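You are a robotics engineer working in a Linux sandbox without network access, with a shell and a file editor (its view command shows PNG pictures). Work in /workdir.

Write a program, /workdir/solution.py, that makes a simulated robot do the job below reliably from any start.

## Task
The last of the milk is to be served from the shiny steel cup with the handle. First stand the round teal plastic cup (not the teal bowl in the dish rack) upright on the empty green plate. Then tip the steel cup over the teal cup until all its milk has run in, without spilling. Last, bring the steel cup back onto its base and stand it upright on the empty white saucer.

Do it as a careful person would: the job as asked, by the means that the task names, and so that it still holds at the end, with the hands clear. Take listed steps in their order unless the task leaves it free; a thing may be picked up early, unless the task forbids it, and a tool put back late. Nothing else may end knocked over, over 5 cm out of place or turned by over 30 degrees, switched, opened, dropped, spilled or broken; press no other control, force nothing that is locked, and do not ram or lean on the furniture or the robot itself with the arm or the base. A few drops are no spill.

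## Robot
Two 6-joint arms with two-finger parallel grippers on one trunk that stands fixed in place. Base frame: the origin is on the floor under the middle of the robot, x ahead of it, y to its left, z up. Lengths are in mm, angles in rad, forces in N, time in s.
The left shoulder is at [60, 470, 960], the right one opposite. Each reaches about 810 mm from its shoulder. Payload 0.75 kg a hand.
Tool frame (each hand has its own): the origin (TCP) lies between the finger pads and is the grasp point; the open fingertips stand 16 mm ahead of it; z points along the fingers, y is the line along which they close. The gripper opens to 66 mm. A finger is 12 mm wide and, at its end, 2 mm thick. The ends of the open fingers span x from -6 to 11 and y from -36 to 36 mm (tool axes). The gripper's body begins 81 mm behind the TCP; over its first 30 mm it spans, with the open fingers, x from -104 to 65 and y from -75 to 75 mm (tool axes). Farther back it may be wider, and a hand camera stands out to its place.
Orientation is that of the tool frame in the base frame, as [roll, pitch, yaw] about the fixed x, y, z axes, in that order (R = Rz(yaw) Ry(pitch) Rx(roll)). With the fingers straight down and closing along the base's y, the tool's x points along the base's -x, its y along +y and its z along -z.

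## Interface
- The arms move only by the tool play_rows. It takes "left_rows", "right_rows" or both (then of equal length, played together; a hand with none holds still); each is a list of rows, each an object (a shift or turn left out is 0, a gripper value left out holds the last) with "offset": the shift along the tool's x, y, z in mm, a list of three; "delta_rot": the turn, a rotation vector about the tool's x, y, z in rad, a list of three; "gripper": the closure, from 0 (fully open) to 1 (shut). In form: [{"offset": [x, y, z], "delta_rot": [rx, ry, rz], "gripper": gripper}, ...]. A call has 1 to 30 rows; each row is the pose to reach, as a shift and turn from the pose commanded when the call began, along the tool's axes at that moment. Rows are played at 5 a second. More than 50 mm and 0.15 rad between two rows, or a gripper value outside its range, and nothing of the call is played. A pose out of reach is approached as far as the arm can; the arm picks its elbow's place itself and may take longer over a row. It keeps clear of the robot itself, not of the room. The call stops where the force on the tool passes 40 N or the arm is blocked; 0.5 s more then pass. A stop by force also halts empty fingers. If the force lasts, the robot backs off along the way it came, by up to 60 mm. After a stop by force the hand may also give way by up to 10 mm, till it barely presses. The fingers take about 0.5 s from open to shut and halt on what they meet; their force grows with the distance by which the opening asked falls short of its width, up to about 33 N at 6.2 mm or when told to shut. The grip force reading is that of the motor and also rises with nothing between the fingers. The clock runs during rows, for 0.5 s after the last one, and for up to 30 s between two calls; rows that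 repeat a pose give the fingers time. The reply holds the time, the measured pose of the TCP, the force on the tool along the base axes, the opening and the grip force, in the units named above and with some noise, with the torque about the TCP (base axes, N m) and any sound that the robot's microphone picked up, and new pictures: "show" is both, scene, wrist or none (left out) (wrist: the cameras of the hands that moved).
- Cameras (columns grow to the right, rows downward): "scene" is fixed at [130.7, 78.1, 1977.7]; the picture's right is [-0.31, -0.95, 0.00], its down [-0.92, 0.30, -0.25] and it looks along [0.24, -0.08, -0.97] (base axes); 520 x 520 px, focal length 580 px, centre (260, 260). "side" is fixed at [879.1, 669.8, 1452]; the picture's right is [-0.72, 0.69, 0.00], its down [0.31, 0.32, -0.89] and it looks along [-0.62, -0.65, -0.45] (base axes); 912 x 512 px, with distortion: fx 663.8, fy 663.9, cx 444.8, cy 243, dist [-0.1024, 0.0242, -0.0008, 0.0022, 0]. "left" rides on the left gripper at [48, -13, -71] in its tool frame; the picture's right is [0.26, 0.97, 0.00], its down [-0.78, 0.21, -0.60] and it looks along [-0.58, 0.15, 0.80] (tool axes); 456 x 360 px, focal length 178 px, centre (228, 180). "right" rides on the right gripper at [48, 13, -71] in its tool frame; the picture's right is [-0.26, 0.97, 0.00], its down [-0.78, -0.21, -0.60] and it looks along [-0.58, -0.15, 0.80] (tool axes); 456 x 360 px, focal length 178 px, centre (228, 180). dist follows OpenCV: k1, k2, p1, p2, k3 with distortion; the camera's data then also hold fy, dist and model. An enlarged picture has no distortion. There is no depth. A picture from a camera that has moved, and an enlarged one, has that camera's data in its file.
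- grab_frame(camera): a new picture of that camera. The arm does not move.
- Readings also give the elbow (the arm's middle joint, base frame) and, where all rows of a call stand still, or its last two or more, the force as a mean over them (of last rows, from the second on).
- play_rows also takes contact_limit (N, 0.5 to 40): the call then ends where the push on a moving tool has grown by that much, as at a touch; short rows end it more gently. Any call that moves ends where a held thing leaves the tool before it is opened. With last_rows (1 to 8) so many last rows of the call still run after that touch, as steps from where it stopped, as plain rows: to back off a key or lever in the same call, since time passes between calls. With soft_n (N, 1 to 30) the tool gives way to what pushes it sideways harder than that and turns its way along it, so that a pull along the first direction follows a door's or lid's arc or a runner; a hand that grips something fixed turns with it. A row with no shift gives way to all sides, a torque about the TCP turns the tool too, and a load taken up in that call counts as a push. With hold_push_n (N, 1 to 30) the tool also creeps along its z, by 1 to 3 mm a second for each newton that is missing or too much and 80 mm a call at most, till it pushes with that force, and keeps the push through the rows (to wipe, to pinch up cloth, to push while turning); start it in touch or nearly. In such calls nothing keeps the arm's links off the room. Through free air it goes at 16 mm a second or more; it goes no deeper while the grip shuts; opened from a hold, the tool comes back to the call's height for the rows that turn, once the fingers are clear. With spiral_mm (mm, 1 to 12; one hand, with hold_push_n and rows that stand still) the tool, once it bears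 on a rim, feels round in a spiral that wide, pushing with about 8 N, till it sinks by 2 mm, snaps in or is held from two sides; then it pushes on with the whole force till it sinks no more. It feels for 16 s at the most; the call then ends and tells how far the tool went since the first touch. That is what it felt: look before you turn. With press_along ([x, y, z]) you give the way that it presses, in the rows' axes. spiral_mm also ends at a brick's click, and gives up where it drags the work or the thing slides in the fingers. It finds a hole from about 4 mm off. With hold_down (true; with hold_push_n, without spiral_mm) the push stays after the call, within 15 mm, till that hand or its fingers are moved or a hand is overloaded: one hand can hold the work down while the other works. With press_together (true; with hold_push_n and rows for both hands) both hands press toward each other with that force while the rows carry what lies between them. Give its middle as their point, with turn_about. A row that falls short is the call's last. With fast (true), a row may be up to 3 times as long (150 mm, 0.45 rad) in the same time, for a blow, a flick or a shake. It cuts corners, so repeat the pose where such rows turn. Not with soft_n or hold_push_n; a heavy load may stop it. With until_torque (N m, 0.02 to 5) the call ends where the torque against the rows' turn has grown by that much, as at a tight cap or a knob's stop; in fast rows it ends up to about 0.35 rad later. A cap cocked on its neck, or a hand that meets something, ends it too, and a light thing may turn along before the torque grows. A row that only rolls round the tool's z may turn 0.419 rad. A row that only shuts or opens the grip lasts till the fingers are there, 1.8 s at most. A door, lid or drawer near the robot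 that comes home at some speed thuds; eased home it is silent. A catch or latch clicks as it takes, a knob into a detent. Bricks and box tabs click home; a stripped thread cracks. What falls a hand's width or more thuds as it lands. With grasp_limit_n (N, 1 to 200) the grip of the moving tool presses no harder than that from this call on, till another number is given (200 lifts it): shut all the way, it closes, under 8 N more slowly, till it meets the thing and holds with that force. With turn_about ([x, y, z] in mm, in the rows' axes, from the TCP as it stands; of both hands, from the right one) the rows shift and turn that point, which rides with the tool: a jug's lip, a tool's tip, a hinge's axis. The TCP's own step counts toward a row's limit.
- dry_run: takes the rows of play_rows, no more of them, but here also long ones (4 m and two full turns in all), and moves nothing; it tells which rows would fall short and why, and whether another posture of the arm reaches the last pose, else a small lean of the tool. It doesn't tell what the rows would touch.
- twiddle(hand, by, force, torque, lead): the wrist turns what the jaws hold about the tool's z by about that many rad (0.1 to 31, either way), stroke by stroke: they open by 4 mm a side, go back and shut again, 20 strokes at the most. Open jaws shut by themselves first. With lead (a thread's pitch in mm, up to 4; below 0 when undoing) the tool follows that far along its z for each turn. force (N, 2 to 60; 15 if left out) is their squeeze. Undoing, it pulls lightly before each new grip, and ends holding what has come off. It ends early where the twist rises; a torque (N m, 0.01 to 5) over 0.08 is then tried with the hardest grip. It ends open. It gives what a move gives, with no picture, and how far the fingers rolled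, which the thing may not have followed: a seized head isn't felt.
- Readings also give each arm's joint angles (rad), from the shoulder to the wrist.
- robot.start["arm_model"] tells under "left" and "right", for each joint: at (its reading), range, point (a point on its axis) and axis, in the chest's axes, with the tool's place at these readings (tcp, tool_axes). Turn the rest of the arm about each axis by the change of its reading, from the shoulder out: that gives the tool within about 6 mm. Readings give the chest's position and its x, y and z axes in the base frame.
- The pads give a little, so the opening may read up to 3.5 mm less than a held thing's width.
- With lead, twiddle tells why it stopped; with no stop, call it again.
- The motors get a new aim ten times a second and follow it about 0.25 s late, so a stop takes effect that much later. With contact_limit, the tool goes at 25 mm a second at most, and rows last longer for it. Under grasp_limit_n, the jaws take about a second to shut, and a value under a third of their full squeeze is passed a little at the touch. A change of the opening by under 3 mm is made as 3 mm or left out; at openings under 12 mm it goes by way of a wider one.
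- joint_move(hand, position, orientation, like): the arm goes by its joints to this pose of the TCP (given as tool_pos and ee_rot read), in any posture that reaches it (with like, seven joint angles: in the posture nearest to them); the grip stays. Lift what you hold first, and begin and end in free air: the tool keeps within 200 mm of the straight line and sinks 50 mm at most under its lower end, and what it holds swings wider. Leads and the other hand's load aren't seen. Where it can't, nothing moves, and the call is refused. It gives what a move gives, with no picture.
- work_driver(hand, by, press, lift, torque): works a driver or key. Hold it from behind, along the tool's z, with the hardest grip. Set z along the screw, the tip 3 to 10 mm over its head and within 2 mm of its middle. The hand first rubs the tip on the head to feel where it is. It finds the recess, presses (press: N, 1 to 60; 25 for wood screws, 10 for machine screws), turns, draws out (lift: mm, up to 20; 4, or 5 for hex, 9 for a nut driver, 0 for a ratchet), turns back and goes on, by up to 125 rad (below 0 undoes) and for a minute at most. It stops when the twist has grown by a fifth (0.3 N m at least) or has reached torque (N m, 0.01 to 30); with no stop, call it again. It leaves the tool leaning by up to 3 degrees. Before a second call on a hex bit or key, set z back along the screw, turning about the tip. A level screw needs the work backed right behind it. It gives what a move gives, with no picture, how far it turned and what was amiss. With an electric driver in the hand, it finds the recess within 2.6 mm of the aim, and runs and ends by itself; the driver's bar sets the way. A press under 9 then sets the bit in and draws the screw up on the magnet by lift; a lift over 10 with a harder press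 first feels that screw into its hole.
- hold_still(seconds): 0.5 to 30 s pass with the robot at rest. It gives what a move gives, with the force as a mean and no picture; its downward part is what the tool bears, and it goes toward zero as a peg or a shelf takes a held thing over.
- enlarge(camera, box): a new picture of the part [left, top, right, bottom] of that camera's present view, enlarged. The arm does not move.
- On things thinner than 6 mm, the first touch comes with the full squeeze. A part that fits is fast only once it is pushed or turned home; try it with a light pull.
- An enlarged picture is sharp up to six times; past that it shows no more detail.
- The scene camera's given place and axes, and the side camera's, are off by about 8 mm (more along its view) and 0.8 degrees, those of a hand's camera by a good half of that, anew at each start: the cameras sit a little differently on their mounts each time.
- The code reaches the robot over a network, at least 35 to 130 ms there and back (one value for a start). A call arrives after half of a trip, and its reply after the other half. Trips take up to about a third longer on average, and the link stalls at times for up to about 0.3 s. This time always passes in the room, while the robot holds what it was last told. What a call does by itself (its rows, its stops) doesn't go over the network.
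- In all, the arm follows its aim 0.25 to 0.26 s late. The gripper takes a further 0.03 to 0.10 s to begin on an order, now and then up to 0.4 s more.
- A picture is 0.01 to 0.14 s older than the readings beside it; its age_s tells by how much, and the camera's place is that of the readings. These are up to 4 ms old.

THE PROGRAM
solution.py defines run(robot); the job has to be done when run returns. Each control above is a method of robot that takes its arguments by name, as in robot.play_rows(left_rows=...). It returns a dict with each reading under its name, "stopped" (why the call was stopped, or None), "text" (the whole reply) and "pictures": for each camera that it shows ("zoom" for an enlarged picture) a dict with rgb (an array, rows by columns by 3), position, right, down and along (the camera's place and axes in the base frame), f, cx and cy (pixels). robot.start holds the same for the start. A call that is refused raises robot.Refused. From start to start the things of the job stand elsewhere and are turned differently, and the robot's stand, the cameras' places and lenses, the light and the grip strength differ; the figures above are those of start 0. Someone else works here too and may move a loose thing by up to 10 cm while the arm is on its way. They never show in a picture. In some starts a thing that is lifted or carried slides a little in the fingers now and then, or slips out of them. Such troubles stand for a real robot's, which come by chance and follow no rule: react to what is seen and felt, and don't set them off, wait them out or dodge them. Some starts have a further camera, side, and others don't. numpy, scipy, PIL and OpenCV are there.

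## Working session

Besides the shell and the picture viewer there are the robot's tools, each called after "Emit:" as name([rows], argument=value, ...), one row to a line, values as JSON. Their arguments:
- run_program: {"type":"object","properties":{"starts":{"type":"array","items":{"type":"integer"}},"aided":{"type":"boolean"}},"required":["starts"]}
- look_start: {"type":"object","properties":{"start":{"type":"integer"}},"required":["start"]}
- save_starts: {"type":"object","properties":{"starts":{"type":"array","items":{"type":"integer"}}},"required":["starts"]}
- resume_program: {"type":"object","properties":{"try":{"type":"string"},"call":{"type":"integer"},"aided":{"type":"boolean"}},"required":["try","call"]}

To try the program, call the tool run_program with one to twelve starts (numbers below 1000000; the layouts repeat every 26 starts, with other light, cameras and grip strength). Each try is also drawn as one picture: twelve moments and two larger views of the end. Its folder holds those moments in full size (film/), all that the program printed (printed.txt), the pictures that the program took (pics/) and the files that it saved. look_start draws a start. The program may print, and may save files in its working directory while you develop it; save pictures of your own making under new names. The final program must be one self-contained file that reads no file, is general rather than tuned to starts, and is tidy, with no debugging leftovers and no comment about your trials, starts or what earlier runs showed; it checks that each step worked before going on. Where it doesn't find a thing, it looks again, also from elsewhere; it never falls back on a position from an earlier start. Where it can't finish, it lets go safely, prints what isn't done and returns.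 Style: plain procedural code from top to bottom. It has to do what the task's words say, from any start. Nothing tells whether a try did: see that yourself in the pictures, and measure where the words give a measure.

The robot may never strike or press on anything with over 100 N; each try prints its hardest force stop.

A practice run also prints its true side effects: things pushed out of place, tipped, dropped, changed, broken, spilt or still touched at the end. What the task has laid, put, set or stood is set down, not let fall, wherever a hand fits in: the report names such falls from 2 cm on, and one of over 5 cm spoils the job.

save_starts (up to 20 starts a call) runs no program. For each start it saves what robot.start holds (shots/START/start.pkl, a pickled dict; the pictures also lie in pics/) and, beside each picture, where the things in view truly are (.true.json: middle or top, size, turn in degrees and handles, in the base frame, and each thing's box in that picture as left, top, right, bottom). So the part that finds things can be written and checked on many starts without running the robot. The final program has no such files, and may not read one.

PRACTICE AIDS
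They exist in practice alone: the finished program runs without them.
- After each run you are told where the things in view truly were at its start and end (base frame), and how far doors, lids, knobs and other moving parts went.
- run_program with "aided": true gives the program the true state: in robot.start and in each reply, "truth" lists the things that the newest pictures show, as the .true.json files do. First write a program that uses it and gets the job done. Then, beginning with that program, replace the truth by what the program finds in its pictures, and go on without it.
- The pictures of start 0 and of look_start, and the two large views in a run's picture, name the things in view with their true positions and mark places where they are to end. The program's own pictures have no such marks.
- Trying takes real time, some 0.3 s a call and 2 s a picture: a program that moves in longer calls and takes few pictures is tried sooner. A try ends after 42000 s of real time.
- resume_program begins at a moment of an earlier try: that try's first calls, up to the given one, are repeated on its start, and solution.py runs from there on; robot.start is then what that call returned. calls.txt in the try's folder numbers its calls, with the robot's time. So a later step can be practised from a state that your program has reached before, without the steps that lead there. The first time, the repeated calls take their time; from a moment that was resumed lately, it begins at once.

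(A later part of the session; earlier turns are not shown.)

View /workdir/view/a.png

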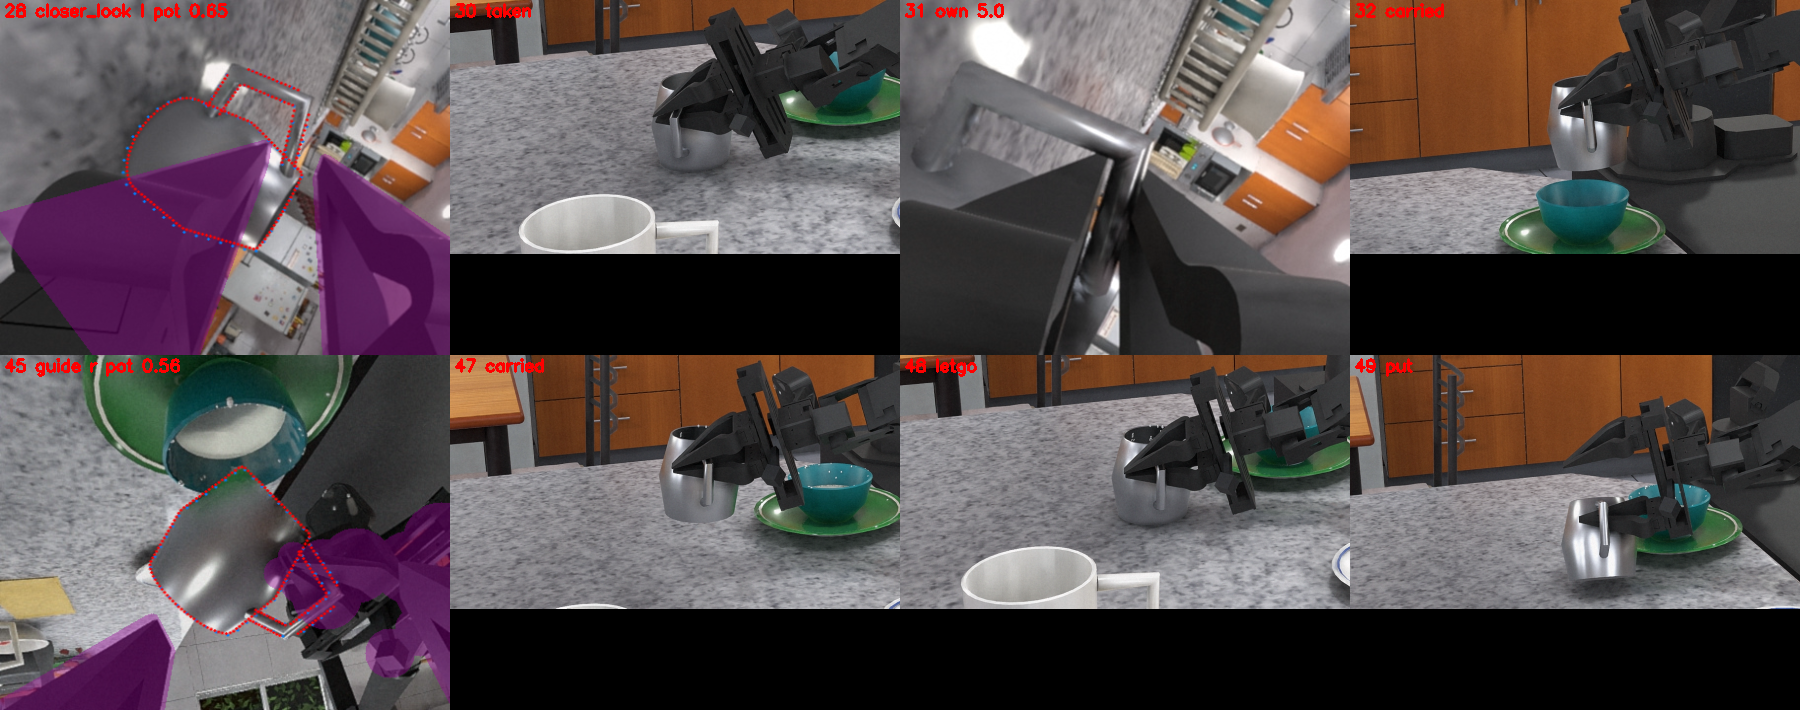

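```bash
cd /workdir && wc -l dev/p1.py dev/p2.py dev/p3.py && cat dev/p1.py
```

```text
  383 dev/p1.py
  428 dev/p2.py
  601 dev/p3.py
 1412 total
"""Serves the last of the milk.

The teal cup is carried by its rim to the green plate. The steel cup (the "pot") is turned, if need be, till its
handle is at hand, taken with one finger through the handle, emptied low over the teal cup and stood on the saucer.
Things are found by fitting their outlines to pictures, and the free hand's camera guides the working hand.
After each step, and after anything that goes wrong, the hands are cleared and the next step follows from a new look.
Poses are 4 x 4 matrices in mm and rad. A grasp is the tool's pose in the axes of the thing that it holds.
"""
import cv2
import numpy as np
from scipy.spatial.transform import Rotation

X, Y, UP = np.eye(3)
OTHER = {"left": "right", "right": "left"}
SIDE = {"left": 1, "right": -1}

# The arms: waist, shoulder, elbow, forearm roll, wrist pitch, wrist roll. The wrist is never let come straight.
SHOULDER = {"left": np.array([60.0, 470.0, 960.0]), "right": np.array([60.0, -470.0, 960.0])}
UPPER_ARM, FOREARM, HAND, CRANK = 305.94, 300.0, 200.0, 0.1974
LOWEST = np.array([-1.65, -1.1, 0.52, -2.85, 0.2, -2.9])
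HIGHEST = np.array([1.65, 1.15, 2.55, 2.85, 2.05, 2.9])
# The shoulder lifts the pot only while its burden, the mean reach of all the weight that it bears, is under this.
STRENGTH = 460.0
# Balls (x, y, z, radius; tool axes) that enclose the gripper behind its fingers, and one finger's corners.
GRIPPER = np.array([[0, y, -98, 26] for y in (-52, -26, 0, 26, 52)]
                   + [[-82, 0, -112, 32], [-45, 0, -118, 22], [48, 13, -80, 17], [48, -13, -80, 17],
                      [0, 0, -140, 36], [0, 0, -172, 34], [0, 0, -200, 40]], float)
FINGER = np.array([[8, 0, 16], [-3, 0, 16], [8, 2, 16], [-3, 2, 16], [19, 6, -43], [19, 25, -43],
                   [-28, 25, -56], [-28, 7, -56], [26, 7, -56], [26, 27, -56]], float)

# Heights: the counter, a dish's well over it, a carried thing's foot, and what is added for a thing that hangs askew.
COUNTER, WELL, LIFT, SAG = 900.0, 10.0, 32.0, 30.0
WORK_AREA = np.array([[270.0, -500.0], [780.0, 450.0]])
# The bearings along which the pot may be drawn nearer.
SLIDES = np.radians([180, 155, 205])

# The things. outline: (radius, height) of the wall; rings: (radius, height, sign of the edge); paint: the mix of
# red, green and blue in which the thing stands out; sign: 0 where it may be lighter or darker than what is round it;
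# sure: the least quality of a fit; inset: where its colour is checked; size: the radius of a ball that holds it.
SHAPES = {
    "cup": {"outline": [(23.5, 0), (43.5, 24), (48.8, 51)], "rings": [(46.0, 51, 1)], "oval": 1.026,
            "paint": (-0.7, 0, 0.6), "sign": 1, "sure": 0.6, "inset": 0.92, "size": 58},
    "plate": {"outline": [(60, 9), (90, 21), (89.5, 23)], "rings": [(80.3, 22, 1), (84.4, 23, -1)], "oval": 1.0,
              "paint": (-0.5, 1, -0.5), "sign": 1, "sure": 0.36, "inset": 0.75, "size": 92},
    "saucer": {"outline": [(45, 9), (70, 21), (69.5, 23)], "rings": [(65.2, 22.5, -1), (63.0, 22, 1)], "oval": 1.0,
               "paint": (0.5, 0.5, 0), "sign": 1, "sure": 0.4, "inset": 0.82, "size": 72},
    "pot": {"outline": [(37, 0), (42, 39), (30, 85)], "rings": [(30, 85, 0), (28.3, 85, -1)], "oval": 1.0,
            "paint": (0.33, 0.34, 0.33), "sign": 0, "sure": 0.5, "inset": 0.85, "size": 88},
}
NAMES = {"cup": "teal cup", "plate": "green plate", "saucer": "white saucer", "pot": "steel cup"}
# How far a cup may stand from the middle of its dish.
LEEWAY = {"cup": 30.0, "pot": 18.0}
HANDLE = np.array([[31, 0, 78], [73.8, 0, 71.7], [69.2, 0, 34.5], [39, 0, 22.5]])
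HANDLE_RADIUS = 3.8
# The fingers' faces spread toward the palm, so the deeper the handle lies between them, the further they shut:
# the opening on a handle that lies well, and its change for each mm of depth.
SEATED, SPREAD = 5.5, 0.17
# Rim grips: the hand's slant along the wall (degrees); the fingertips' depth, radius and lead; what the grip costs.
RIM_GRIPS = {"cup": [(0, 22, 47, 0, 0), (15, 20, 47, 6, 0.05), (30, 18, 46.5, 11, 0.2), (40, 17, 45.5, 16, 0.4),
                     (50, 16, 44, 23, 0.6), (58, 15, 38.5, 35, 0.8)],
             "pot": [(0, 22, 28, 0, 0), (15, 20, 28, 6, 0.05), (27, 18, 26, 12, 0.25), (36, 15, 25, 16, 0.8),
                     (44, 12, 24, 20, 2.5), (51, 9, 24, 20, 5)]}
# The small turns about its three axes from which a thing's fit is begun.
SHAKES = np.array([[0, 0, 0], [1, 1, 1], [-1, -1, -1], [0, 0, 0], [1, -1, 1], [-1, 1, -1],
                   [-1, -1, 1], [1, 1, -1], [-1, 1, 1], [1, -1, -1], [0, 0, 0]])

# Pouring. Stages: the pot's tilt (degrees), its gap over the cup's rim, and the rows that it takes to get there.
LIP, LIP_AHEAD = np.array([-29.0, 0, 85]), 6.0
POUR = [(0, 38, 0), (42, 24, 18), (56, 12, 10), (66, 8, 7), (86, 7, 12), (102, 8, 10), (121, 18, 12)]

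# What is known of the robot and of the job so far, and the pose in which each thing was last seen.
state = {}
world = {}


class Trouble(Exception):
    """A step did not work out."""


class Stopped(Trouble):
    """A move was cut short."""


# ---------------------------------------------------------------- poses

def unit(v):
    return v / np.linalg.norm(v)


def shift(v):
    T = np.eye(4)
    T[:3, 3] = v
    return T


def turn(v):
    T = np.eye(4)
    T[:3, :3] = cv2.Rodrigues(np.asarray(v, float))[0]
    return T


def turn_about(point, v):
    return shift(point) @ turn(v) @ shift(-point)


def frame(origin, z, y):
    T = shift(origin)
    z = unit(z)
    y = unit(y - z * (y @ z))
    T[:3, :3] = np.column_stack([np.cross(y, z), y, z])
    return T


def inv(T):
    return np.linalg.inv(T)


def at(T, points):
    return points @ T[:3, :3].T + T[:3, 3]


def rotation(T):
    return Rotation.from_matrix(T[:3, :3]).as_rotvec()


def bearing(v):
    return np.arctan2(v[1], v[0])


def compass(angle):
    return np.array([np.cos(angle), np.sin(angle), 0.0])


def lean(T):
    """The turn that tips the vertical onto the pose's z."""
    axis = np.cross(UP, T[:3, 2])
    return axis * np.arccos(np.clip(T[2, 2], -1, 1)) / max(np.linalg.norm(axis), 1e-9)


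def tilt_of(T):
    return np.degrees(np.linalg.norm(lean(T)))


def standing(T):
    """The pose without its turn about its own axis."""
    return shift(T[:3, 3]) @ turn(lean(T))


def yaw(T):
    return bearing((turn(-lean(T)) @ T)[:3, 0])


def upright(origin, angle=0.0):
    return shift(origin) @ turn(angle * UP)


def raised(T, height):
    return shift(height * UP) @ T


def apart(A, B):
    """The distance between two things' feet, along the counter."""
    return np.linalg.norm(A[:2, 3] - B[:2, 3])


def steps(A, B, length, angle):
    """How many steps of that length and angle lead from one pose to the other."""
    far = np.linalg.norm(B[:3, 3] - A[:3, 3]) / length
    return max(1, int(np.ceil(max(far, np.linalg.norm(rotation(inv(A) @ B)) / angle))))


def between(A, B, length, angle):
    n, spin = steps(A, B, length, angle), rotation(inv(A) @ B)
    return [shift((B[:3, 3] - A[:3, 3]) * k / n) @ A @ turn(spin * k / n) for k in range(1, n + 1)]


def pointing(heading, pitch):
    """The tool's axes with the fingers along that heading, pitched down, and the hand's camera under them."""
    return turn(heading * UP) @ turn((pitch + np.pi / 2) * Y)


# ---------------------------------------------------------------- the arms' geometry

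def tool_pose(hand):
    reading = state["reading"]
    T = shift(reading[hand + "_tool_pos"])
    T[:3, :3] = Rotation.from_euler("xyz", reading[hand + "_ee_rot"]).as_matrix()
    return T


def opening_of(hand):
    return state["reading"][hand + "_opening"]


def held_pose():
    held = state["held"]
    return tool_pose(held["hand"]) @ inv(held["grasp"])


def forward(hand, q):
    slope = q[1] + q[2] - np.pi / 2
    elbow = UPPER_ARM * np.array([np.sin(q[1] + CRANK), 0, np.cos(q[1] + CRANK)])
    wrist = upright(SHOULDER[hand], q[0]) @ shift(elbow) @ turn(slope * Y) @ shift(FOREARM * X)
    return wrist @ turn(q[3] * X) @ turn(q[4] * Y) @ turn(q[5] * X) @ shift(HAND * X) @ turn(np.pi / 2 * Y)


def inverse(hand, tool):
    wrist = tool[:3, 3] - HAND * tool[:3, 2] - SHOULDER[hand]
    d = np.clip(np.linalg.norm(wrist), 50, UPPER_ARM + FOREARM - 0.01)
    waist, rise = bearing(wrist), np.arctan2(wrist[2], np.hypot(wrist[0], wrist[1]))
    shoulder = np.pi / 2 - rise - CRANK - np.arccos((UPPER_ARM ** 2 + d * d - FOREARM ** 2) / (2 * UPPER_ARM * d))
    slope = np.arccos((FOREARM ** 2 + d * d - UPPER_ARM ** 2) / (2 * FOREARM * d)) - rise
    M = turn(-slope * Y) @ turn(-waist * UP) @ tool @ turn(-np.pi / 2 * Y)
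    return np.array([waist, shoulder, slope + np.pi / 2 - shoulder, np.arctan2(M[1, 0], -M[2, 0]),
                     np.arccos(np.clip(M[0, 0], -1, 1)), np.arctan2(M[0, 1], M[0, 2])])


def slack(q):
    return np.minimum(q - LOWEST, HIGHEST - q)


def burden(hand, tool, pot):
    q = inverse(hand, tool)
    reaches = (np.array([at(tool, -HAND * UP), tool[:3, 3], pot[:3, 3]]) - SHOULDER[hand]) @ compass(q[0])
    return 0.38 * UPPER_ARM * np.sin(q[1] + CRANK) + reaches @ [0.35, 0.15, 0.12]


def overload(hand, grip, things):
    """By how much the shoulder's burden passes its strength, at the worst of these poses of the held thing."""
    if grip["kind"] == "cup":
        return -np.inf
    return max(burden(hand, T @ grip["grasp"], T) for T in things) - state["strength"]


def balls(hand, tool, opening=24.0):
    """Middles and radii of balls that enclose the fingers, the gripper and the forearm."""
    q = inverse(hand, tool)
    fingers = [[0, s * (opening / 2 + r / 2), z, r] for s in (-1, 1) for z, r in ((8, 9), (-15, 14), (-45, 24))]
    near = np.vstack([fingers, GRIPPER])
    wrist = tool[:3, 3] - HAND * tool[:3, 2]
    elbow = SHOULDER[hand] + UPPER_ARM * (np.sin(q[1] + CRANK) * compass(q[0]) + np.cos(q[1] + CRANK) * UP)
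    arm = wrist + np.linspace(0.2, 1, 5)[:, None] * (elbow - wrist)
    return np.vstack([at(tool, near[:, :3]), arm]), np.r_[near[:, 3], np.full(5, 36.0)]


def circle(radius, height, oval=1.0, n=72):
    a = np.arange(n) * 2 * np.pi / n
    return np.stack([radius * oval * np.cos(a), radius / oval * np.sin(a), np.full(n, float(height))], 1)


def skin(kind, n=72):
    return np.vstack([circle(r, z, SHAPES[kind]["oval"], n) for r, z in SHAPES[kind]["outline"]])


def room(points, radii, skip=()):
    """How far balls stay from the things on the counter, whose places are known only roughly."""
    posts = [(T[:3, 3], SHAPES[kind]["outline"][1][0] + 12, T[2, 3] + SHAPES[kind]["outline"][-1][1])
             for kind, T in world.items() if kind not in skip]
    if "pot" in world and "handle" not in skip:
        posts += [(at(world["pot"], r * X), 9, world["pot"][2, 3] + 83) for r in (40, 55, 70)]
    least = np.inf
    for middle, radius, top in posts:
        out, over = np.linalg.norm(points[:, :2] - middle[:2], axis=1) - radius, points[:, 2] - top
        gap = np.hypot(np.maximum(out, 0), np.maximum(over, 0)) + np.minimum(np.maximum(out, over), 0)
        least = min(least, np.min(gap - radii))
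    return least


def body_room(kind, T):
    """How far the cup or the pot would stay from the other things in this pose."""
    if kind == "cup":
        return room(at(T, skin("cup", 12)), 0, ("cup",))
    return room(at(T, np.vstack([skin("pot", 12), HANDLE])), 0, ("pot", "handle"))


def clearance(hand, tool, skip=(), opening=24.0):
    """How far the arm stays from the counter, the things on it and the other arm."""
    points, radii = balls(hand, tool, opening)
    others, other_radii = balls(OTHER[hand], tool_pose(OTHER[hand]), 66.0)
    arms = np.min(np.linalg.norm(points[:, None] - others, axis=2) - radii[:, None] - other_radii) - 25
    return min(room(points, radii, skip), np.min(points[:, 2] - radii) - COUNTER, arms)


def cost(hand, tools, skip=(), opening=24.0):
    """How awkward these poses are: 0 with room to spare at every joint and all round, infinite where one can't be."""
    qs = np.array([inverse(hand, tool) for tool in tools])
    spare = slack(qs).min(0)
    if spare.min() < -0.06 or np.abs(np.diff(qs, axis=0)).max(initial=0) > 2.0:
        return np.inf
    free = min(clearance(hand, tool, skip, opening) for tool in tools)
    if free < 5:
        return np.inf
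    return np.sum(np.maximum(1 - spare / 0.25, 0) ** 2) + 8 * (spare.min() < 0) + max(1 - free / 25, 0) ** 2


def cheapest(options, limit=np.inf):
    """Of (cost, choice) pairs, the one with the least cost; (infinity, None) if none stays under the limit."""
    return min((o for o in options if o[0] < limit), key=lambda o: o[0], default=(np.inf, None))


# ---------------------------------------------------------------- moving

def play(hand, rows, **options):
    """Plays rows. A stop by force with the shoulder near its limit shows that it is weaker than was thought."""
    reply = state["reading"] = state["robot"].play_rows(**{hand + "_rows": rows}, **options)
    if reply["stopped"]:
        state["drift"][hand] = np.array([0.0, 1, 0, 0, 0, 0])
        if state["held"] and "force" in reply["stopped"] and overload(hand, state["held"], [held_pose()]) > -15:
            state["strength"] -= 10
        raise Stopped(f"the {hand} arm was stopped: {reply['stopped']}")


def order_for(hand, q):
    """What to ask for so that the joints come to q: each trails by its friction, the shoulder more when reaching."""
    reach = np.linalg.norm(forward(hand, q)[:2, 3] - SHOULDER[hand][:2])
    trail = np.radians([0.12, 0.2 + 0.0013 * reach, 0.36, 0.15, 0.18, 0.18])
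    return forward(hand, q + trail * (state["drift"][hand] - [0, 1, 0, 0, 0, 0]))


def follow(hand, path):
    """Moves through a list of joint angles, five a second; each call starts anew from where the arm has got to."""
    path = list(path)
    while path:
        q = inverse(hand, tool_pose(hand))
        first = last = order_for(hand, q)
        rows = []
        while path and len(rows) < 25:
            state["drift"][hand] = np.clip(state["drift"][hand] + (path[0] - q) / 0.002, -1, 1)
            q = path.pop(0)
            for last in between(last, order_for(hand, q), 45, 0.14):
                move = inv(first) @ last
                rows.append({"offset": move[:3, 3].tolist(), "delta_rot": rotation(move).tolist()})
        play(hand, rows[:30])


def trace(hand, tools):
    path = np.array([inverse(hand, tool) for tool in [tool_pose(hand)] + tools])
    if slack(path[1:]).min() < min(-0.12, slack(path[0]).min() - 0.03) or np.abs(np.diff(path, axis=0)).max() > 1.0:
        raise Trouble(f"the {hand} arm does not reach")
    follow(hand, path[1:])


def line(hand, tool, length=15.0, angle=0.08):
    trace(hand, between(tool_pose(hand), tool, length, angle))


def settle(hand, tool, within=2.5):
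    """Takes up what the arm has fallen short by, but does not go on pushing where it makes no headway."""
    for _ in range(4):
        before = tool_pose(hand)
        if steps(before, tool, within, 0.02) == 1:
            return
        line(hand, tool, 5.0)
        if steps(before, tool_pose(hand), 1.0, 0.008) == 1:
            return


def travel(hand, tool):
    """Takes the empty hand through free air by its joints, over the top if the direct way is not clear."""
    start, goal = inverse(hand, tool_pose(hand)), inverse(hand, tool)
    ends = min(clearance(hand, T, opening=66.0) for T in (tool_pose(hand), tool))
    options = []
    for lift in (0.0, 0.12, 0.25, 0.4):
        up = np.array([0, -lift, 0, 0, 0, 0])
        path = [start]
        for q in (start + up, goal + up, goal):
            n = int(np.ceil(np.max(np.abs(q - path[-1]) / [0.06, 0.06, 0.07, 0.14, 0.12, 0.14])))
            path += list(np.linspace(path[-1], q, n + 1)[1:])
        free = min(clearance(hand, forward(hand, q), opening=66.0) for q in path)
        options.append((lift + max(min(40, ends - 3) - free, 0), path[1:]))
    follow(hand, cheapest(options)[1])


def park(hand):
    """Takes the hand aside, out of the scene camera's way."""
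    tool = shift([300, SIDE[hand] * 470, 1160]) @ pointing(0, 1.2)
    if steps(tool_pose(hand), tool, 60, 0.5) > 1:
        travel(hand, tool)


def open_to(hand, opening, **options):
    play(hand, [{"gripper": 1 - opening / 66}] * 2, **options)
```

```bash
cd /workdir && sed -n 1,420p dev/p3.py
```

```text
# ---------------------------------------------------------------- grasps and plans

def rim_grip(kind, around, side, flip, slant, depth, radius, lead, price):
    """One finger inside the wall and one outside; the slant leans the hand along the wall for a longer reach."""
    (low_r, low_z), (top_r, top_z) = SHAPES[kind]["outline"][-2:]
    out, along, slant = compass(around), side * compass(around + np.pi / 2), np.radians(slant)
    down = unit((low_r - top_r) * out + (low_z - top_z) * UP)
    tip = top_z * UP + radius * out + depth * down + lead * along
    grasp = frame(tip, np.cos(slant) * down + np.sin(slant) * along, flip * np.cross(down, along))
    return {"kind": kind, "grasp": grasp @ shift([-2.5, 0, -16]), "way": (depth + 22) * down,
            "opening": 30.0 if kind == "cup" else 26.0, "side": 0, "cost": price}


def handle_grip(side, swing=-0.1):
    """One finger through the handle to bear its top bar, the other on it. Side 1 has the pot to the hand's right."""
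    fingers = np.cos(0.33) * compass(side * (swing - np.pi / 2)) - np.sin(0.33) * UP
    grasp = frame(np.array([52.2, 0, 74.9]), fingers, np.cross(fingers, HANDLE[1] - HANDLE[0]))
    return {"kind": "pot", "grasp": grasp @ shift(7 * UP), "way": 48 * fingers, "opening": 24.0,
            "side": side, "cost": 4 * (swing + 0.1) ** 2}


def rim_grips(kind):
    grips = [rim_grip(kind, around, side, flip, *shape) for around in np.radians(np.arange(0, 360, 15))
             for shape in RIM_GRIPS[kind] for side in ((1, -1) if shape[0] else (1,)) for flip in (1, -1)]
    return [grip for grip in grips if grip["grasp"][2, 0] < 0.3]


def handle_grips():
    return [handle_grip(side, swing) for side in (1, -1) for swing in (-0.36, -0.23, -0.1, 0.03, 0.16)]


def approach(grip, thing):
    """The tool's poses on its way in: for a close look, at the ready and in the grasp."""
    ready = thing @ shift(-grip["way"]) @ grip["grasp"]
    return [raised(ready @ shift(-32 * UP), 10), ready, thing @ grip["grasp"]]


def own(grip):
    return ("pot", "handle") if grip["kind"] == "pot" else ("cup",)


def taking_cost(hand, grip, thing):
    tools = approach(grip, thing)
    if inverse(hand, tools[-1])[3] * grip["side"] < -0.8:
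        return np.inf
    price = grip["cost"] + cost(hand, tools, own(grip) if grip["side"] else (grip["kind"],), grip["opening"])
    if price < np.inf:
        view = moved_camera(state["lens"][hand], tools[1])
        rim = project(view, at(thing, circle(*SHAPES[grip["kind"]]["outline"][-1], n=24)))
        price += 3 * np.mean(np.any((rim < 0) | (rim > view["rgb"].shape[1::-1]), axis=1)) ** 2
        price += 4 * max(1 - min(slack(inverse(hand, tool))[2] for tool in tools[1:]) / 0.4, 0) ** 2
        price += sum(other == hand and steps(tool, tools[-1], 30, 0.2) == 1 for other, tool in state["failed"])
    return price


def ways_to_take(grips):
    """(cost, hand, grip) for those of the grips that an arm can take now, the cheapest first."""
    options = [(taking_cost(hand, grip, world[grip["kind"]]), hand, grip) for hand in SIDE for grip in grips]
    return sorted((o for o in options if o[0] < np.inf), key=lambda o: o[0])


def holding_cost(hand, grip, things):
    """The cost of holding the thing up in these poses. By the handle, the forearm has to stay rolled to one side."""
    tools, spare = [T @ grip["grasp"] for T in things], -overload(hand, grip, things)
    joints = np.array([inverse(hand, tool) for tool in tools])
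    if spare < 0 or np.min(joints[:, 3] * grip["side"]) < 0:
        return np.inf
    stretch = max(1 - joints[:, 2].min(), 0) / (0.4 if grip["kind"] == "cup" else 0.15)
    return cost(hand, tools, own(grip), grip["opening"]) + max(1 - spare / 25, 0) ** 2 + stretch ** 2


def sliding_cost(hand, grip, start, goal):
    way = between(start, goal, 25, 0.3)
    if min(body_room("pot", T) for T in way) < min(8, body_room("pot", start) - 1):
        return np.inf
    tools = [T @ grip["grasp"] for T in [start] + way] + [approach(grip, goal)[1]]
    return cost(hand, tools, own(grip), grip["opening"])


def lifting_place(hand, grip, pot):
    """The cost and the pose to which a far pot is first drawn along the counter, so that the shoulder can lift it."""
    for far in range(0, 200, 15):
        options = []
        for way in SLIDES:
            place = pot[:3, 3] + far * compass(way)
            goal = upright(place, yaw(pot) + bearing(place - SHOULDER[hand]) - bearing(pot[:3, 3] - SHOULDER[hand]))
            spare = -overload(hand, grip, [goal])
            if spare > 6:
                options.append((far / 70 + sliding_cost(hand, grip, pot, goal) - min(spare, 20) / 200, goal))
        if cheapest(options)[1] is not None:
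            return cheapest(options)
    return np.inf, None


def best_stand(hand, grip, dish):
    """The cost and the pose of the thing when it is stood in a dish, turned as suits the arm."""
    thing, place, options = world[grip["kind"]], world[dish][:3, 3] + WELL * UP, []
    straight = yaw(thing) - bearing(thing[:3, 3] - SHOULDER[hand]) + bearing(place - SHOULDER[hand])
    for swing in np.radians(np.arange(-180, 180, 12) if grip["side"] else np.arange(-84, 85, 12)):
        T = upright(place, straight + swing)
        options.append((holding_cost(hand, grip, [T, raised(T, 45)]) + (0.02 if grip["side"] else 0.2) * swing ** 2, T))
    return cheapest(options)


def tipped(grasp, cup, heading, tilt, gap):
    """The pot's pose with its lip a little past the cup's middle and its lowest point that gap above the cup's rim."""
    T = turn(-np.radians(tilt) * Y)
    T = turn((heading - bearing((T @ grasp)[:3, 2])) * UP) @ T
    place = cup + LIP_AHEAD * np.cross(UP, T[:3, 1]) - at(T, LIP)
    place[2] = cup[2] + SHAPES["cup"]["outline"][-1][1] + gap - at(T, skin("pot", 24))[:, 2].min()
    return shift(place) @ T


def pour_poses(grip, cup, heading):
    return [tipped(grip["grasp"], cup, heading, tilt, gap) for tilt, gap, _ in POUR[:3] + POUR[4:]]


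def best_pour(hand, grip):
    """The cost of pouring, and the heading of the hand for it."""
    cup = world["cup"][:3, 3]
    headings = bearing(cup - SHOULDER[hand]) + grip["side"] * np.radians(np.arange(16, 95, 8))
    return cheapest((holding_cost(hand, grip, pour_poses(grip, cup, heading)), heading) for heading in headings)


def serving_cost(hand, grip):
    """The cost of what is left to do once the pot is held by its handle. The other hand can take over after pouring."""
    stand = best_stand(hand, grip, "saucer")[0]
    return stand if state["poured"] else best_pour(hand, grip)[0] + min(stand, 6)


def serving_costs():
    return {(hand, side): serving_cost(hand, handle_grip(side)) for hand in SIDE for side in (1, -1)}


def free_places(kind, ways, distances):
    """Poses near where the thing stood in which it would touch nothing, each with a cost for how much they differ."""
    thing = world[kind]
    here = np.r_[thing[:2, 3], COUNTER]
    for place in [here] + [here + far * compass(way) for way in ways for far in distances]:
        for swing in np.radians(np.arange(-168, 170, 12)):
            goal = upright(place, yaw(thing) + swing)
            if place[0] > 330 and body_room(kind, goal) > min(14, body_room(kind, thing) - 1):
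                yield 0.15 * swing ** 2 + apart(goal, thing) / 250, goal


def with_outlook(places):
    """Adds to each of the pot's places the cost of going on from there."""
    later = serving_costs()
    for change, goal in places:
        prices = []
        for (hand, side), rest in later.items():
            grip = handle_grip(side)
            taking = taking_cost(hand, grip, goal) + max(overload(hand, grip, [goal]) + 10, 0) / 30
            half_way = 8 - 3 * np.cos(yaw(goal) - bearing(goal[:3, 3] - SHOULDER[hand]) - 2.25 * side)
            prices.append(min(rest, 30) + min(taking, half_way))
        yield change + min(prices), goal


def turning_plan():
    """The cheapest way to turn the pot on the counter till its handle is at hand: cost, and hand, grip and goal."""
    takes = ways_to_take(rim_grips("pot") + handle_grips())[:80]
    goals = list(with_outlook(free_places("pot", SLIDES, (45, 90, 135))))
    plans = [(first + rest, hand, grip, goal) for first, hand, grip in takes for rest, goal in goals]
    best = (np.inf, None)
    for bound, hand, grip, goal in sorted(plans, key=lambda plan: plan[0]):
        if bound >= best[0]:
            break
        if slack(inverse(hand, goal @ grip["grasp"])).min() > 0:
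            best = cheapest([best, (bound + sliding_cost(hand, grip, world["pot"], goal), (hand, grip, goal))])
    return best


# ---------------------------------------------------------------- taking, carrying and putting down

def closer_look(hand, kind, thing, reach, turned):
    """The thing as the hand's own camera sees it, provided that it stands about as was thought."""
    tilt, strict = (0.06, 1.0) if reach > 20 else (0.045, 0.88)
    seen = sight(hand, kind, thing, reach, turned, tilt, strict=strict)
    if seen is None and not turned:
        seen = sight(hand, kind, thing, reach, True, tilt)
    if seen is None or tilt_of(seen) > 11:
        state["missed"].append(kind)
        raise Trouble(f"the {NAMES[kind]} is not where it was")
    if apart(seen, thing) > 50 or kind == "pot" and np.cos(yaw(seen) - yaw(thing)) < np.cos(0.35):
        note(kind, seen)
        state["fresh"] = kind
        raise Trouble(f"the {NAMES[kind]} does not stand as it did")
    return seen


def home_in(hand, kind, seen, tool, reach, tolerances):
    """Looks from a tool pose, given in the thing's axes, and again from the corrected one, till two looks agree."""
    for within in tolerances:
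        settle(hand, seen @ tool, max(tolerances[0], 3.5))
        before, seen = seen, closer_look(hand, kind, seen, reach, True)
        if np.linalg.norm(middle(kind, seen) - middle(kind, before)) < within:
            return seen
    raise Trouble(f"the looks at the {NAMES[kind]} do not agree")


def seat_handle(hand):
    """Shuts the fingers on the handle, and anew further in or out if their opening shows that it lies badly."""
    open_to(hand, 0, grasp_limit_n=200)
    for _ in range(3):
        short = min((opening_of(hand) - SEATED) / SPREAD, 14)
        if abs(short) < 5 or opening_of(hand) < 1:
            return
        open_to(hand, 17)
        line(hand, tool_pose(hand) @ shift(short * UP), 3)
        open_to(hand, 0)
    if opening_of(hand) > SEATED + 2.5:
        raise Trouble("the finger does not get well through the handle")


def take(hand, grip):
    """Goes in by three looks, each nearer than the last, and closes the fingers."""
    kind, origin = grip["kind"], world[grip["kind"]]
    state["stood"].discard(kind)
    state["failed"].append((hand, origin @ grip["grasp"]))
    overlook([hand], middle(kind, origin), 250)
    seen = closer_look(hand, kind, origin, 45, False)
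    seen = upright(seen[:3, 3], yaw(seen))
    skew = turn((yaw(origin) - yaw(seen)) * UP if kind == "cup" else 0 * UP)
    look, ready, _ = approach(grip, skew)
    travel(hand, seen @ look)
    seen = home_in(hand, kind, seen, look, 32, (11, 11, 14))
    open_to(hand, grip["opening"])
    state["retreat"] = (hand, -0.3 * seen[:3, :3] @ skew[:3, :3] @ grip["way"])
    line(hand, seen @ ready, 10)
    seen = home_in(hand, kind, seen, ready, 12, (2.5, 2.5, 3.5, 5))
    thing = seen @ skew
    tool = thing @ grip["grasp"]
    state["retreat"] = (hand, -thing[:3, :3] @ grip["way"])
    line(hand, shift(0.3 * state["retreat"][1]) @ tool, 7)
    line(hand, tool, 4)
    settle(hand, tool, 3.5)
    if grip["side"]:
        seat_handle(hand)
    else:
        open_to(hand, 0, grasp_limit_n=14 if kind == "cup" else 200)
    tool = tool_pose(hand)
    thing = turn_about(tool[:3, 3], -lean(thing)) @ thing
    state["held"] = dict(grip, hand=hand, grasp=inv(thing) @ tool, level=thing[2, 3] - origin[2, 3])
    state["held"].update(width=opening_of(hand), aloft=False, sag=0)
    state["retreat"] = None
    check_hold()
    state["failed"].pop()


def holding():
    return opening_of(state["held"]["hand"]) > 0.8


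def check_hold():
    """A handle that has slid lets the pot sag, so it is gripped anew, unless the milk is already running."""
    held = state["held"]
    if not holding():
        raise Trouble(f"the {NAMES[held['kind']]} is not in the fingers")
    slid = held["side"] and abs(opening_of(held["hand"]) - held["width"]) > 1.2
    if slid and not held["sag"] and tilt_of(held_pose()) < 72:
        held["sag"] = SAG
        raise Trouble("the steel cup has slid in the fingers")


def headroom(thing):
    """How far the held thing and its arm would stay from all else, with the thing in this pose."""
    held = state["held"]
    thing = raised(thing, -held["level"] - held["sag"])
    return min(body_room(held["kind"], thing), clearance(held["hand"], thing @ held["grasp"], own(held)))


def slide(goal):
    """Moves the held pot along the counter; by the rim just clear of it where the arm can, since dragging tips it."""
    held, start = state["held"], held_pose()
    first, last = (raised(T, 0 if held["side"] else 10) for T in (start, raised(goal, held["level"])))
    way = between(start, first, 4, 1) + between(first, last, 4, 0.04)
    trace(held["hand"], [T @ held["grasp"] for T in way])
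    note("pot", held_pose())
    check_hold()


def carry(goal):
    """Takes what is held to a pose, as low over the counter as the things on it allow."""
    held, start = state["held"], held_pose()
    hand, grasp, level = held["hand"], held["grasp"], held["level"] + held["sag"]
    options = []
    for height in LIFT + np.array([0, 15, 35, 60, 90]):
        first, last = (raised(T, max(COUNTER + level + height - T[2, 3], 0)) for T in (start, goal))
        first = upright(first[:3, 3], yaw(first))
        for early in (0.5, 0.8, 0.2):
            midway = upright((first[:3, 3] + last[:3, 3]) / 2, yaw(first)) @ turn(early * rotation(inv(first) @ last))
            way = [first] + between(first, midway, 14, 0.07) + between(midway, last, 14, 0.07)
            joints = np.array([inverse(hand, T @ grasp) for T in way])
            if slack(joints).min() > -0.08 and np.abs(np.diff(joints, axis=0)).max() < 0.6:
                tight = max(22 - min(headroom(T) for T in way[::2]), 0)
                strain = max(overload(hand, held, way[1:] or way), 0) / 3
                options.append((height / 100 + tight + strain + abs(early - 0.5), way))
    way = cheapest(options, 20)[1]
    if way is None:
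        raise Trouble(f"there is no clear way for the {NAMES[held['kind']]}")
    held["aloft"] = True
    line(hand, way[0] @ grasp, 6)
    settle(hand, way[0] @ grasp, 5)
    check_hold()
    trace(hand, [T @ grasp for T in way[1:] + between(way[-1], goal, 8, 0.05)])
    settle(hand, goal @ grasp, 4)
    check_hold()


def back_off():
    """Draws the hand back the way it came, lifts it by the shoulder, and opens it."""
    (hand, way), state["retreat"] = state["retreat"], None
    start = tool_pose(hand)
    out = [inverse(hand, tool) for tool in between(start, shift(1.15 * way) @ start, 7, 0.1)]
    follow(hand, out + [out[-1] - [0, lift, 0, 0, 0, 0] for lift in (0.02, 0.045, 0.07, 0.09)])
    open_to(hand, 66)


def let_go():
    held = state["held"]
    state["retreat"], state["held"] = (held["hand"], -held_pose()[:3, :3] @ held["way"]), None
    open_to(held["hand"], held["opening"] + 2)
    back_off()


def put_down(spot):
    """Lowers what is held till the arm no longer sinks, so that it stands before the fingers open."""
    held = state["held"]
    hand, bottom = held["hand"], spot[2, 3] - (2 if held["kind"] == "cup" else 18)
    line(hand, raised(spot, max(held_pose()[2, 3] - spot[2, 3] - 11, -2)) @ held["grasp"], 4)
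    short = 0.0
    for _ in range(24):
        before = held_pose()[2, 3]
        if short > 5.5 or before < bottom:
            break
        try:
            line(hand, shift(-3 * UP) @ tool_pose(hand), 3)
        except Stopped:
            break
        short = max(short + 2.3 - (before - held_pose()[2, 3]), 0)
    note(held["kind"], held_pose())
    let_go()


def put_back():
    """Stands what is held on the counter, near where it was taken from, so that the job can go on from there."""
    held = state["held"]
    hand, kind, thing = held["hand"], held["kind"], held_pose()
    if not held["aloft"]:
        put_down(upright(thing[:3, 3], yaw(thing)))
        return
    places = free_places(kind, np.radians(np.arange(90, 271, 30)), (45, 90, 140, 220))
    options = [(price + holding_cost(hand, held, [goal, raised(goal, LIFT)]), goal)
               for price, goal in (with_outlook(places) if kind == "pot" else places)]
    best = (np.inf, world[kind])
    for price, goal in sorted(options, key=lambda o: o[0]):
        if price < best[0]:
            way = [raised(T, LIFT) @ held["grasp"] for T in between(raised(thing, -held["level"]), goal, 100, 0.6)]
            best = min(best, (price + cost(hand, way, own(held), held["opening"]), goal), key=lambda o: o[0])
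    spot = raised(best[1], held["level"])
    carry(raised(spot, LIFT + held["sag"]))
    put_down(spot)


# ---------------------------------------------------------------- one hand's camera guides the other hand

def post_watch(things, point, away=np.zeros(3)):
    """Brings the free hand's camera to where it will see the held thing in these poses; if it can, not along away."""
    held = state["held"]
    eye, options = OTHER[held["hand"]], []
    points, radii = map(np.concatenate, zip(*(balls(held["hand"], T @ held["grasp"]) for T in things)))
    for heading in bearing(point - SHOULDER[eye]) + np.radians(np.arange(-75, 76, 15)):
        for pitch, distance in ((0.7, 280), (0.9, 280), (1.1, 280), (0.7, 340), (0.9, 340), (0.6, 420), (0.8, 420)):
            tool = looking(eye, heading, pitch, point, distance)
            mine, my_radii = balls(eye, tool, 66.0)
            if np.min(np.linalg.norm(mine[:, None] - points, axis=2) - my_radii[:, None] - radii) < 50:
                continue
            ray = unit(at(tool, state["lens"][eye]["position"]) - point)
            aside = np.linalg.norm(np.cross(points - point, ray), axis=1) - radii
            hidden = np.sum(np.maximum(1 - aside[(points - point) @ ray > 30] / 70, 0) ** 2) / len(things)
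            price = hidden + distance / 200 + abs(pitch - 0.85) + max(compass(heading) @ away, 0)
            options.append((price + cost(eye, [tool], opening=66.0), tool))
    tool = cheapest(options)[1]
    if tool is None:
        raise Trouble("the free hand finds no place to watch from")
    travel(eye, tool)
    state["watch"] = None


def guide(base, place):
    """Sees how the held thing lies to its base, which the holding arm takes to be at place.

    Corrects the grasp for how the thing has turned in the fingers, and returns the corrected place.
    """
    held, thing, known = state["held"], held_pose(), state["watch"]
    eye, kind = OTHER[held["hand"]], held["kind"]
    guess = raised(thing, -held["level"]) if known is None else standing(known) @ shift(-place) @ thing
    reach, strict = (65, 1.0) if known is None else (20, 0.75)
    seen = sight(eye, kind, guess, reach, kind == "pot", 0.12, strict=strict)
    if seen is None:
        state["missed"].append(kind)
        held["sag"] = SAG
        raise Trouble(f"the {NAMES[kind]} is not seen in the hand")
    if known is None:
        known = state["watch"] = sight(eye, base, world[base], 55, behind=(kind, seen), strict=0.85)
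    elif not still_there(eye, base, known, (kind, seen)):
        known = None
    if known is None:
        moved = search_round(eye, base, world[base][:2, 3], 140)
        if moved is not None:
            note(base, moved)
        raise Trouble(f"the {NAMES[base]} is not where it was")
    relative, tool = inv(standing(known)) @ seen, tool_pose(held["hand"])
    if kind == "cup":
        relative = relative @ turn((yaw(thing) - yaw(relative)) * UP)
    thing = turn_about(tool[:3, 3], rotation(relative @ inv(thing))) @ thing
    held["grasp"] = inv(thing) @ tool
    place = thing[:3, 3] - relative[:3, 3]
    # A picture tells least about the distance along its view, so that is weighed against the height the arm reads.
```

```bash
cd /workdir && sed -n 420,601p dev/p3.py
```

```text
    # A picture tells least about the distance along its view, so that is weighed against the height the arm reads.
    ray = unit(middle(kind, seen) - lens(eye)["position"])
    miss = place[2] - world[base][2, 3] - held["level"]
    if abs(miss) > 32:
        raise Trouble(f"the {NAMES[kind]} is not seen where the hand holds it")
    return place - ray * miss * ray[2] / (ray[2] ** 2 + 0.8)


def stand_on(dish):
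    """Stands what is held in the middle of a dish, and checks that it stays there."""
    held = state["held"]
    hand, kind = held["hand"], held["kind"]
    park(OTHER[hand])
    spot = best_stand(hand, held, dish)[1]
    if spot is None:
        raise Trouble(f"the {hand} arm does not reach the {NAMES[dish]}")
    place = world[dish][:3, 3] + held["level"] * UP
    carry(upright(place + 52 * UP, yaw(spot)))
    post_watch([spot, raised(spot, 40)], spot[:3, 3] + 40 * UP)
    within = 8 if kind == "cup" else 3.5
    for _ in range(5):
        place = guide(dish, place)
        spot = upright(place + WELL * UP, yaw(spot))
        if steps(held_pose(), raised(spot, 15), within + 2, 0.06) == 1 and apart(held_pose(), spot) < within:
            break
        across = raised(spot, max(held_pose()[2, 3] - spot[2, 3] - 12, 15))
        way = between(held_pose(), across, 6, 0.04) + between(across, raised(spot, 15), 6, 1)
        trace(hand, [T @ held["grasp"] for T in way])
        settle(hand, raised(spot, 15) @ held["grasp"])
    put_down(spot)
    guess = standing(state["watch"]) @ upright(WELL * UP, yaw(spot))
    seen = sight(OTHER[hand], kind, guess, 25, kind == "pot", strict=0.85)
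    if seen is None or seen[:3, 2] @ guess[:3, 2] < np.cos(0.2) or apart(seen, guess) > 0.7 * LEEWAY[kind]:
        raise Trouble(f"the {NAMES[kind]} is not seen upright in the middle of the {NAMES[dish]}")
    state["stood"].add(kind)


# ---------------------------------------------------------------- the job

def tip(cup, heading, start, end, rows):
    """Goes evenly from one (tilt, gap) over the cup to another."""
    held = state["held"]
    stages = np.linspace(start, end, rows + 1)[1:]
    trace(held["hand"], [tipped(held["grasp"], cup, heading, *stage) @ held["grasp"] for stage in stages])
    check_hold()


def pour():
    """Tips the pot low over the cup, briskly enough for a steady stream, till well past where it is empty."""
    held = state["held"]
    hand, heading = held["hand"], best_pour(held["hand"], held)[1]
    if heading is None:
        raise Trouble(f"the {hand} arm does not reach the teal cup")
    poses = pour_poses(held, world["cup"][:3, 3], heading)
    cup = world["cup"][:3, 3] + held["level"] * UP
    carry(raised(poses[0], held["level"]))
    post_watch(poses, world["cup"][:3, 3] + 80 * UP, np.cross(UP, poses[2][:3, 1]))
    cup = guide("cup", cup)
    try:
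        for start, end in zip(POUR, POUR[1:]):
            tip(cup, heading, start[:2], end[:2], end[2])
            cup = guide("cup", cup)
            if not 70 < end[0] < 115:
                settle(hand, tipped(held["grasp"], cup, heading, *end[:2]) @ held["grasp"], 3)
        state["reading"] = state["robot"].hold_still(seconds=4)
        state["poured"] = tilt_of(held_pose()) > 112
    finally:
        if holding():
            tilt = tilt_of(held_pose())
            tip(cup, heading, (tilt, 12), (tilt, 30), 4)
            tip(cup, heading, (tilt, 30), (0, 50), int(tilt / 4) + 1)
    if not state["poured"]:
        raise Trouble("the steel cup was not tipped far enough")


def cup_to_plate():
    takes = ways_to_take(rim_grips("cup"))[:40]
    choice = cheapest((price + best_stand(hand, grip, "plate")[0], (hand, grip)) for price, hand, grip in takes)[1]
    if choice is None:
        raise Trouble("neither arm reaches both the teal cup and the green plate")
    take(*choice)
    stand_on("plate")


def serve():
    """Takes the pot by its handle, pours if that is still to do and stands it on the saucer; or first turns it."""
    options = [(taking + lifting_place(hand, grip, world["pot"])[0] + serving_cost(hand, grip), (hand, grip))
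               for taking, hand, grip in ways_to_take(handle_grips())]
    price, choice = cheapest(options)
    if price > min(serving_costs().values()) + 1.5:
        turning_price, turning = turning_plan()
        if turning_price + 1.5 + state["turns"] < price:
            hand, grip, goal = turning
            take(hand, grip)
            state["turns"] += 1
            slide(goal)
            put_back()
            return
    if choice is None:
        raise Trouble("neither arm can take the steel cup and do the rest with it")
    take(*choice)
    held = state["held"]
    pot = raised(held_pose(), -held["level"])
    nearer = lifting_place(held["hand"], held, pot)[1]
    if nearer is None:
        raise Trouble("the steel cup stands too far away to be lifted")
    if apart(nearer, pot) > 5:
        slide(nearer)
    if not state["poured"]:
        pour()
    stand_on("saucer")


def clear_hands():
    """Puts back what is still held and takes both hands away from the things."""
    if state["held"]:
        hand = state["held"]["hand"]
        open_to(hand, 0)
        if holding():
            park(OTHER[hand])
            put_back()
        else:
            let_go()
    if state["retreat"]:
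        back_off()
    for hand in SIDE:
        park(hand)


def undone():
    checks = [(stands_on("cup", "plate"), "the teal cup does not stand on the green plate"),
              (state["poured"], "the milk is not poured"),
              (stands_on("pot", "saucer"), "the steel cup does not stand on the saucer")]
    return [words for done, words in checks if not done]


def give_up(robot):
    """Lets go as safely as can be: where it is held, if the thing can't be put back."""
    for attempt in range(4):
        try:
            if attempt > 1 and state["held"]:
                thing = held_pose()
                put_down(upright(np.r_[thing[:2, 3], COUNTER + state["held"]["level"]], yaw(thing)))
            clear_hands()
            return
        except (Trouble, robot.Refused) as trouble:
            print("The hands are not yet clear, because", trouble)


def run(robot):
    world.clear()
    state.update(robot=robot, reading=robot.start, held=None, retreat=None, watch=None, poured=False, turns=0)
    state.update(missed=[], failed=[], stood=set(), fresh=None, aligned=False, searches=0, strength=STRENGTH)
    state["drift"] = {hand: np.zeros(6) for hand in SIDE}
    state["lens"] = {hand: moved_camera(robot.start["pictures"][hand], inv(tool_pose(hand))) for hand in SIDE}
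    state["lens"]["scene"] = robot.start["pictures"]["scene"]
    uncalibrated = list(SIDE)
    for _ in range(20):
        try:
            while uncalibrated:
                calibrate(uncalibrated.pop())
            clear_hands()
            for kind in ("plate", "saucer", "cup", "pot"):
                if kind != state["fresh"]:
                    find(kind)
            state.update(fresh=None, searches=0)
            if not stands_on("cup", "plate"):
                cup_to_plate()
            elif undone():
                serve()
            elif milk_in_cup():
                print("Done: the milk is in the teal cup on the green plate, and the steel cup stands on the saucer.")
                return
            else:
                print("Not done: the steel cup has been emptied, but no milk is to be seen in the teal cup.")
                return
        except (Trouble, robot.Refused) as trouble:
            print("Trying again, because", trouble)
        if state["searches"] > 3:
            break
    give_up(robot)
    print("Not done:", "; ".join(undone()) or "the last look at the result is missing")
```

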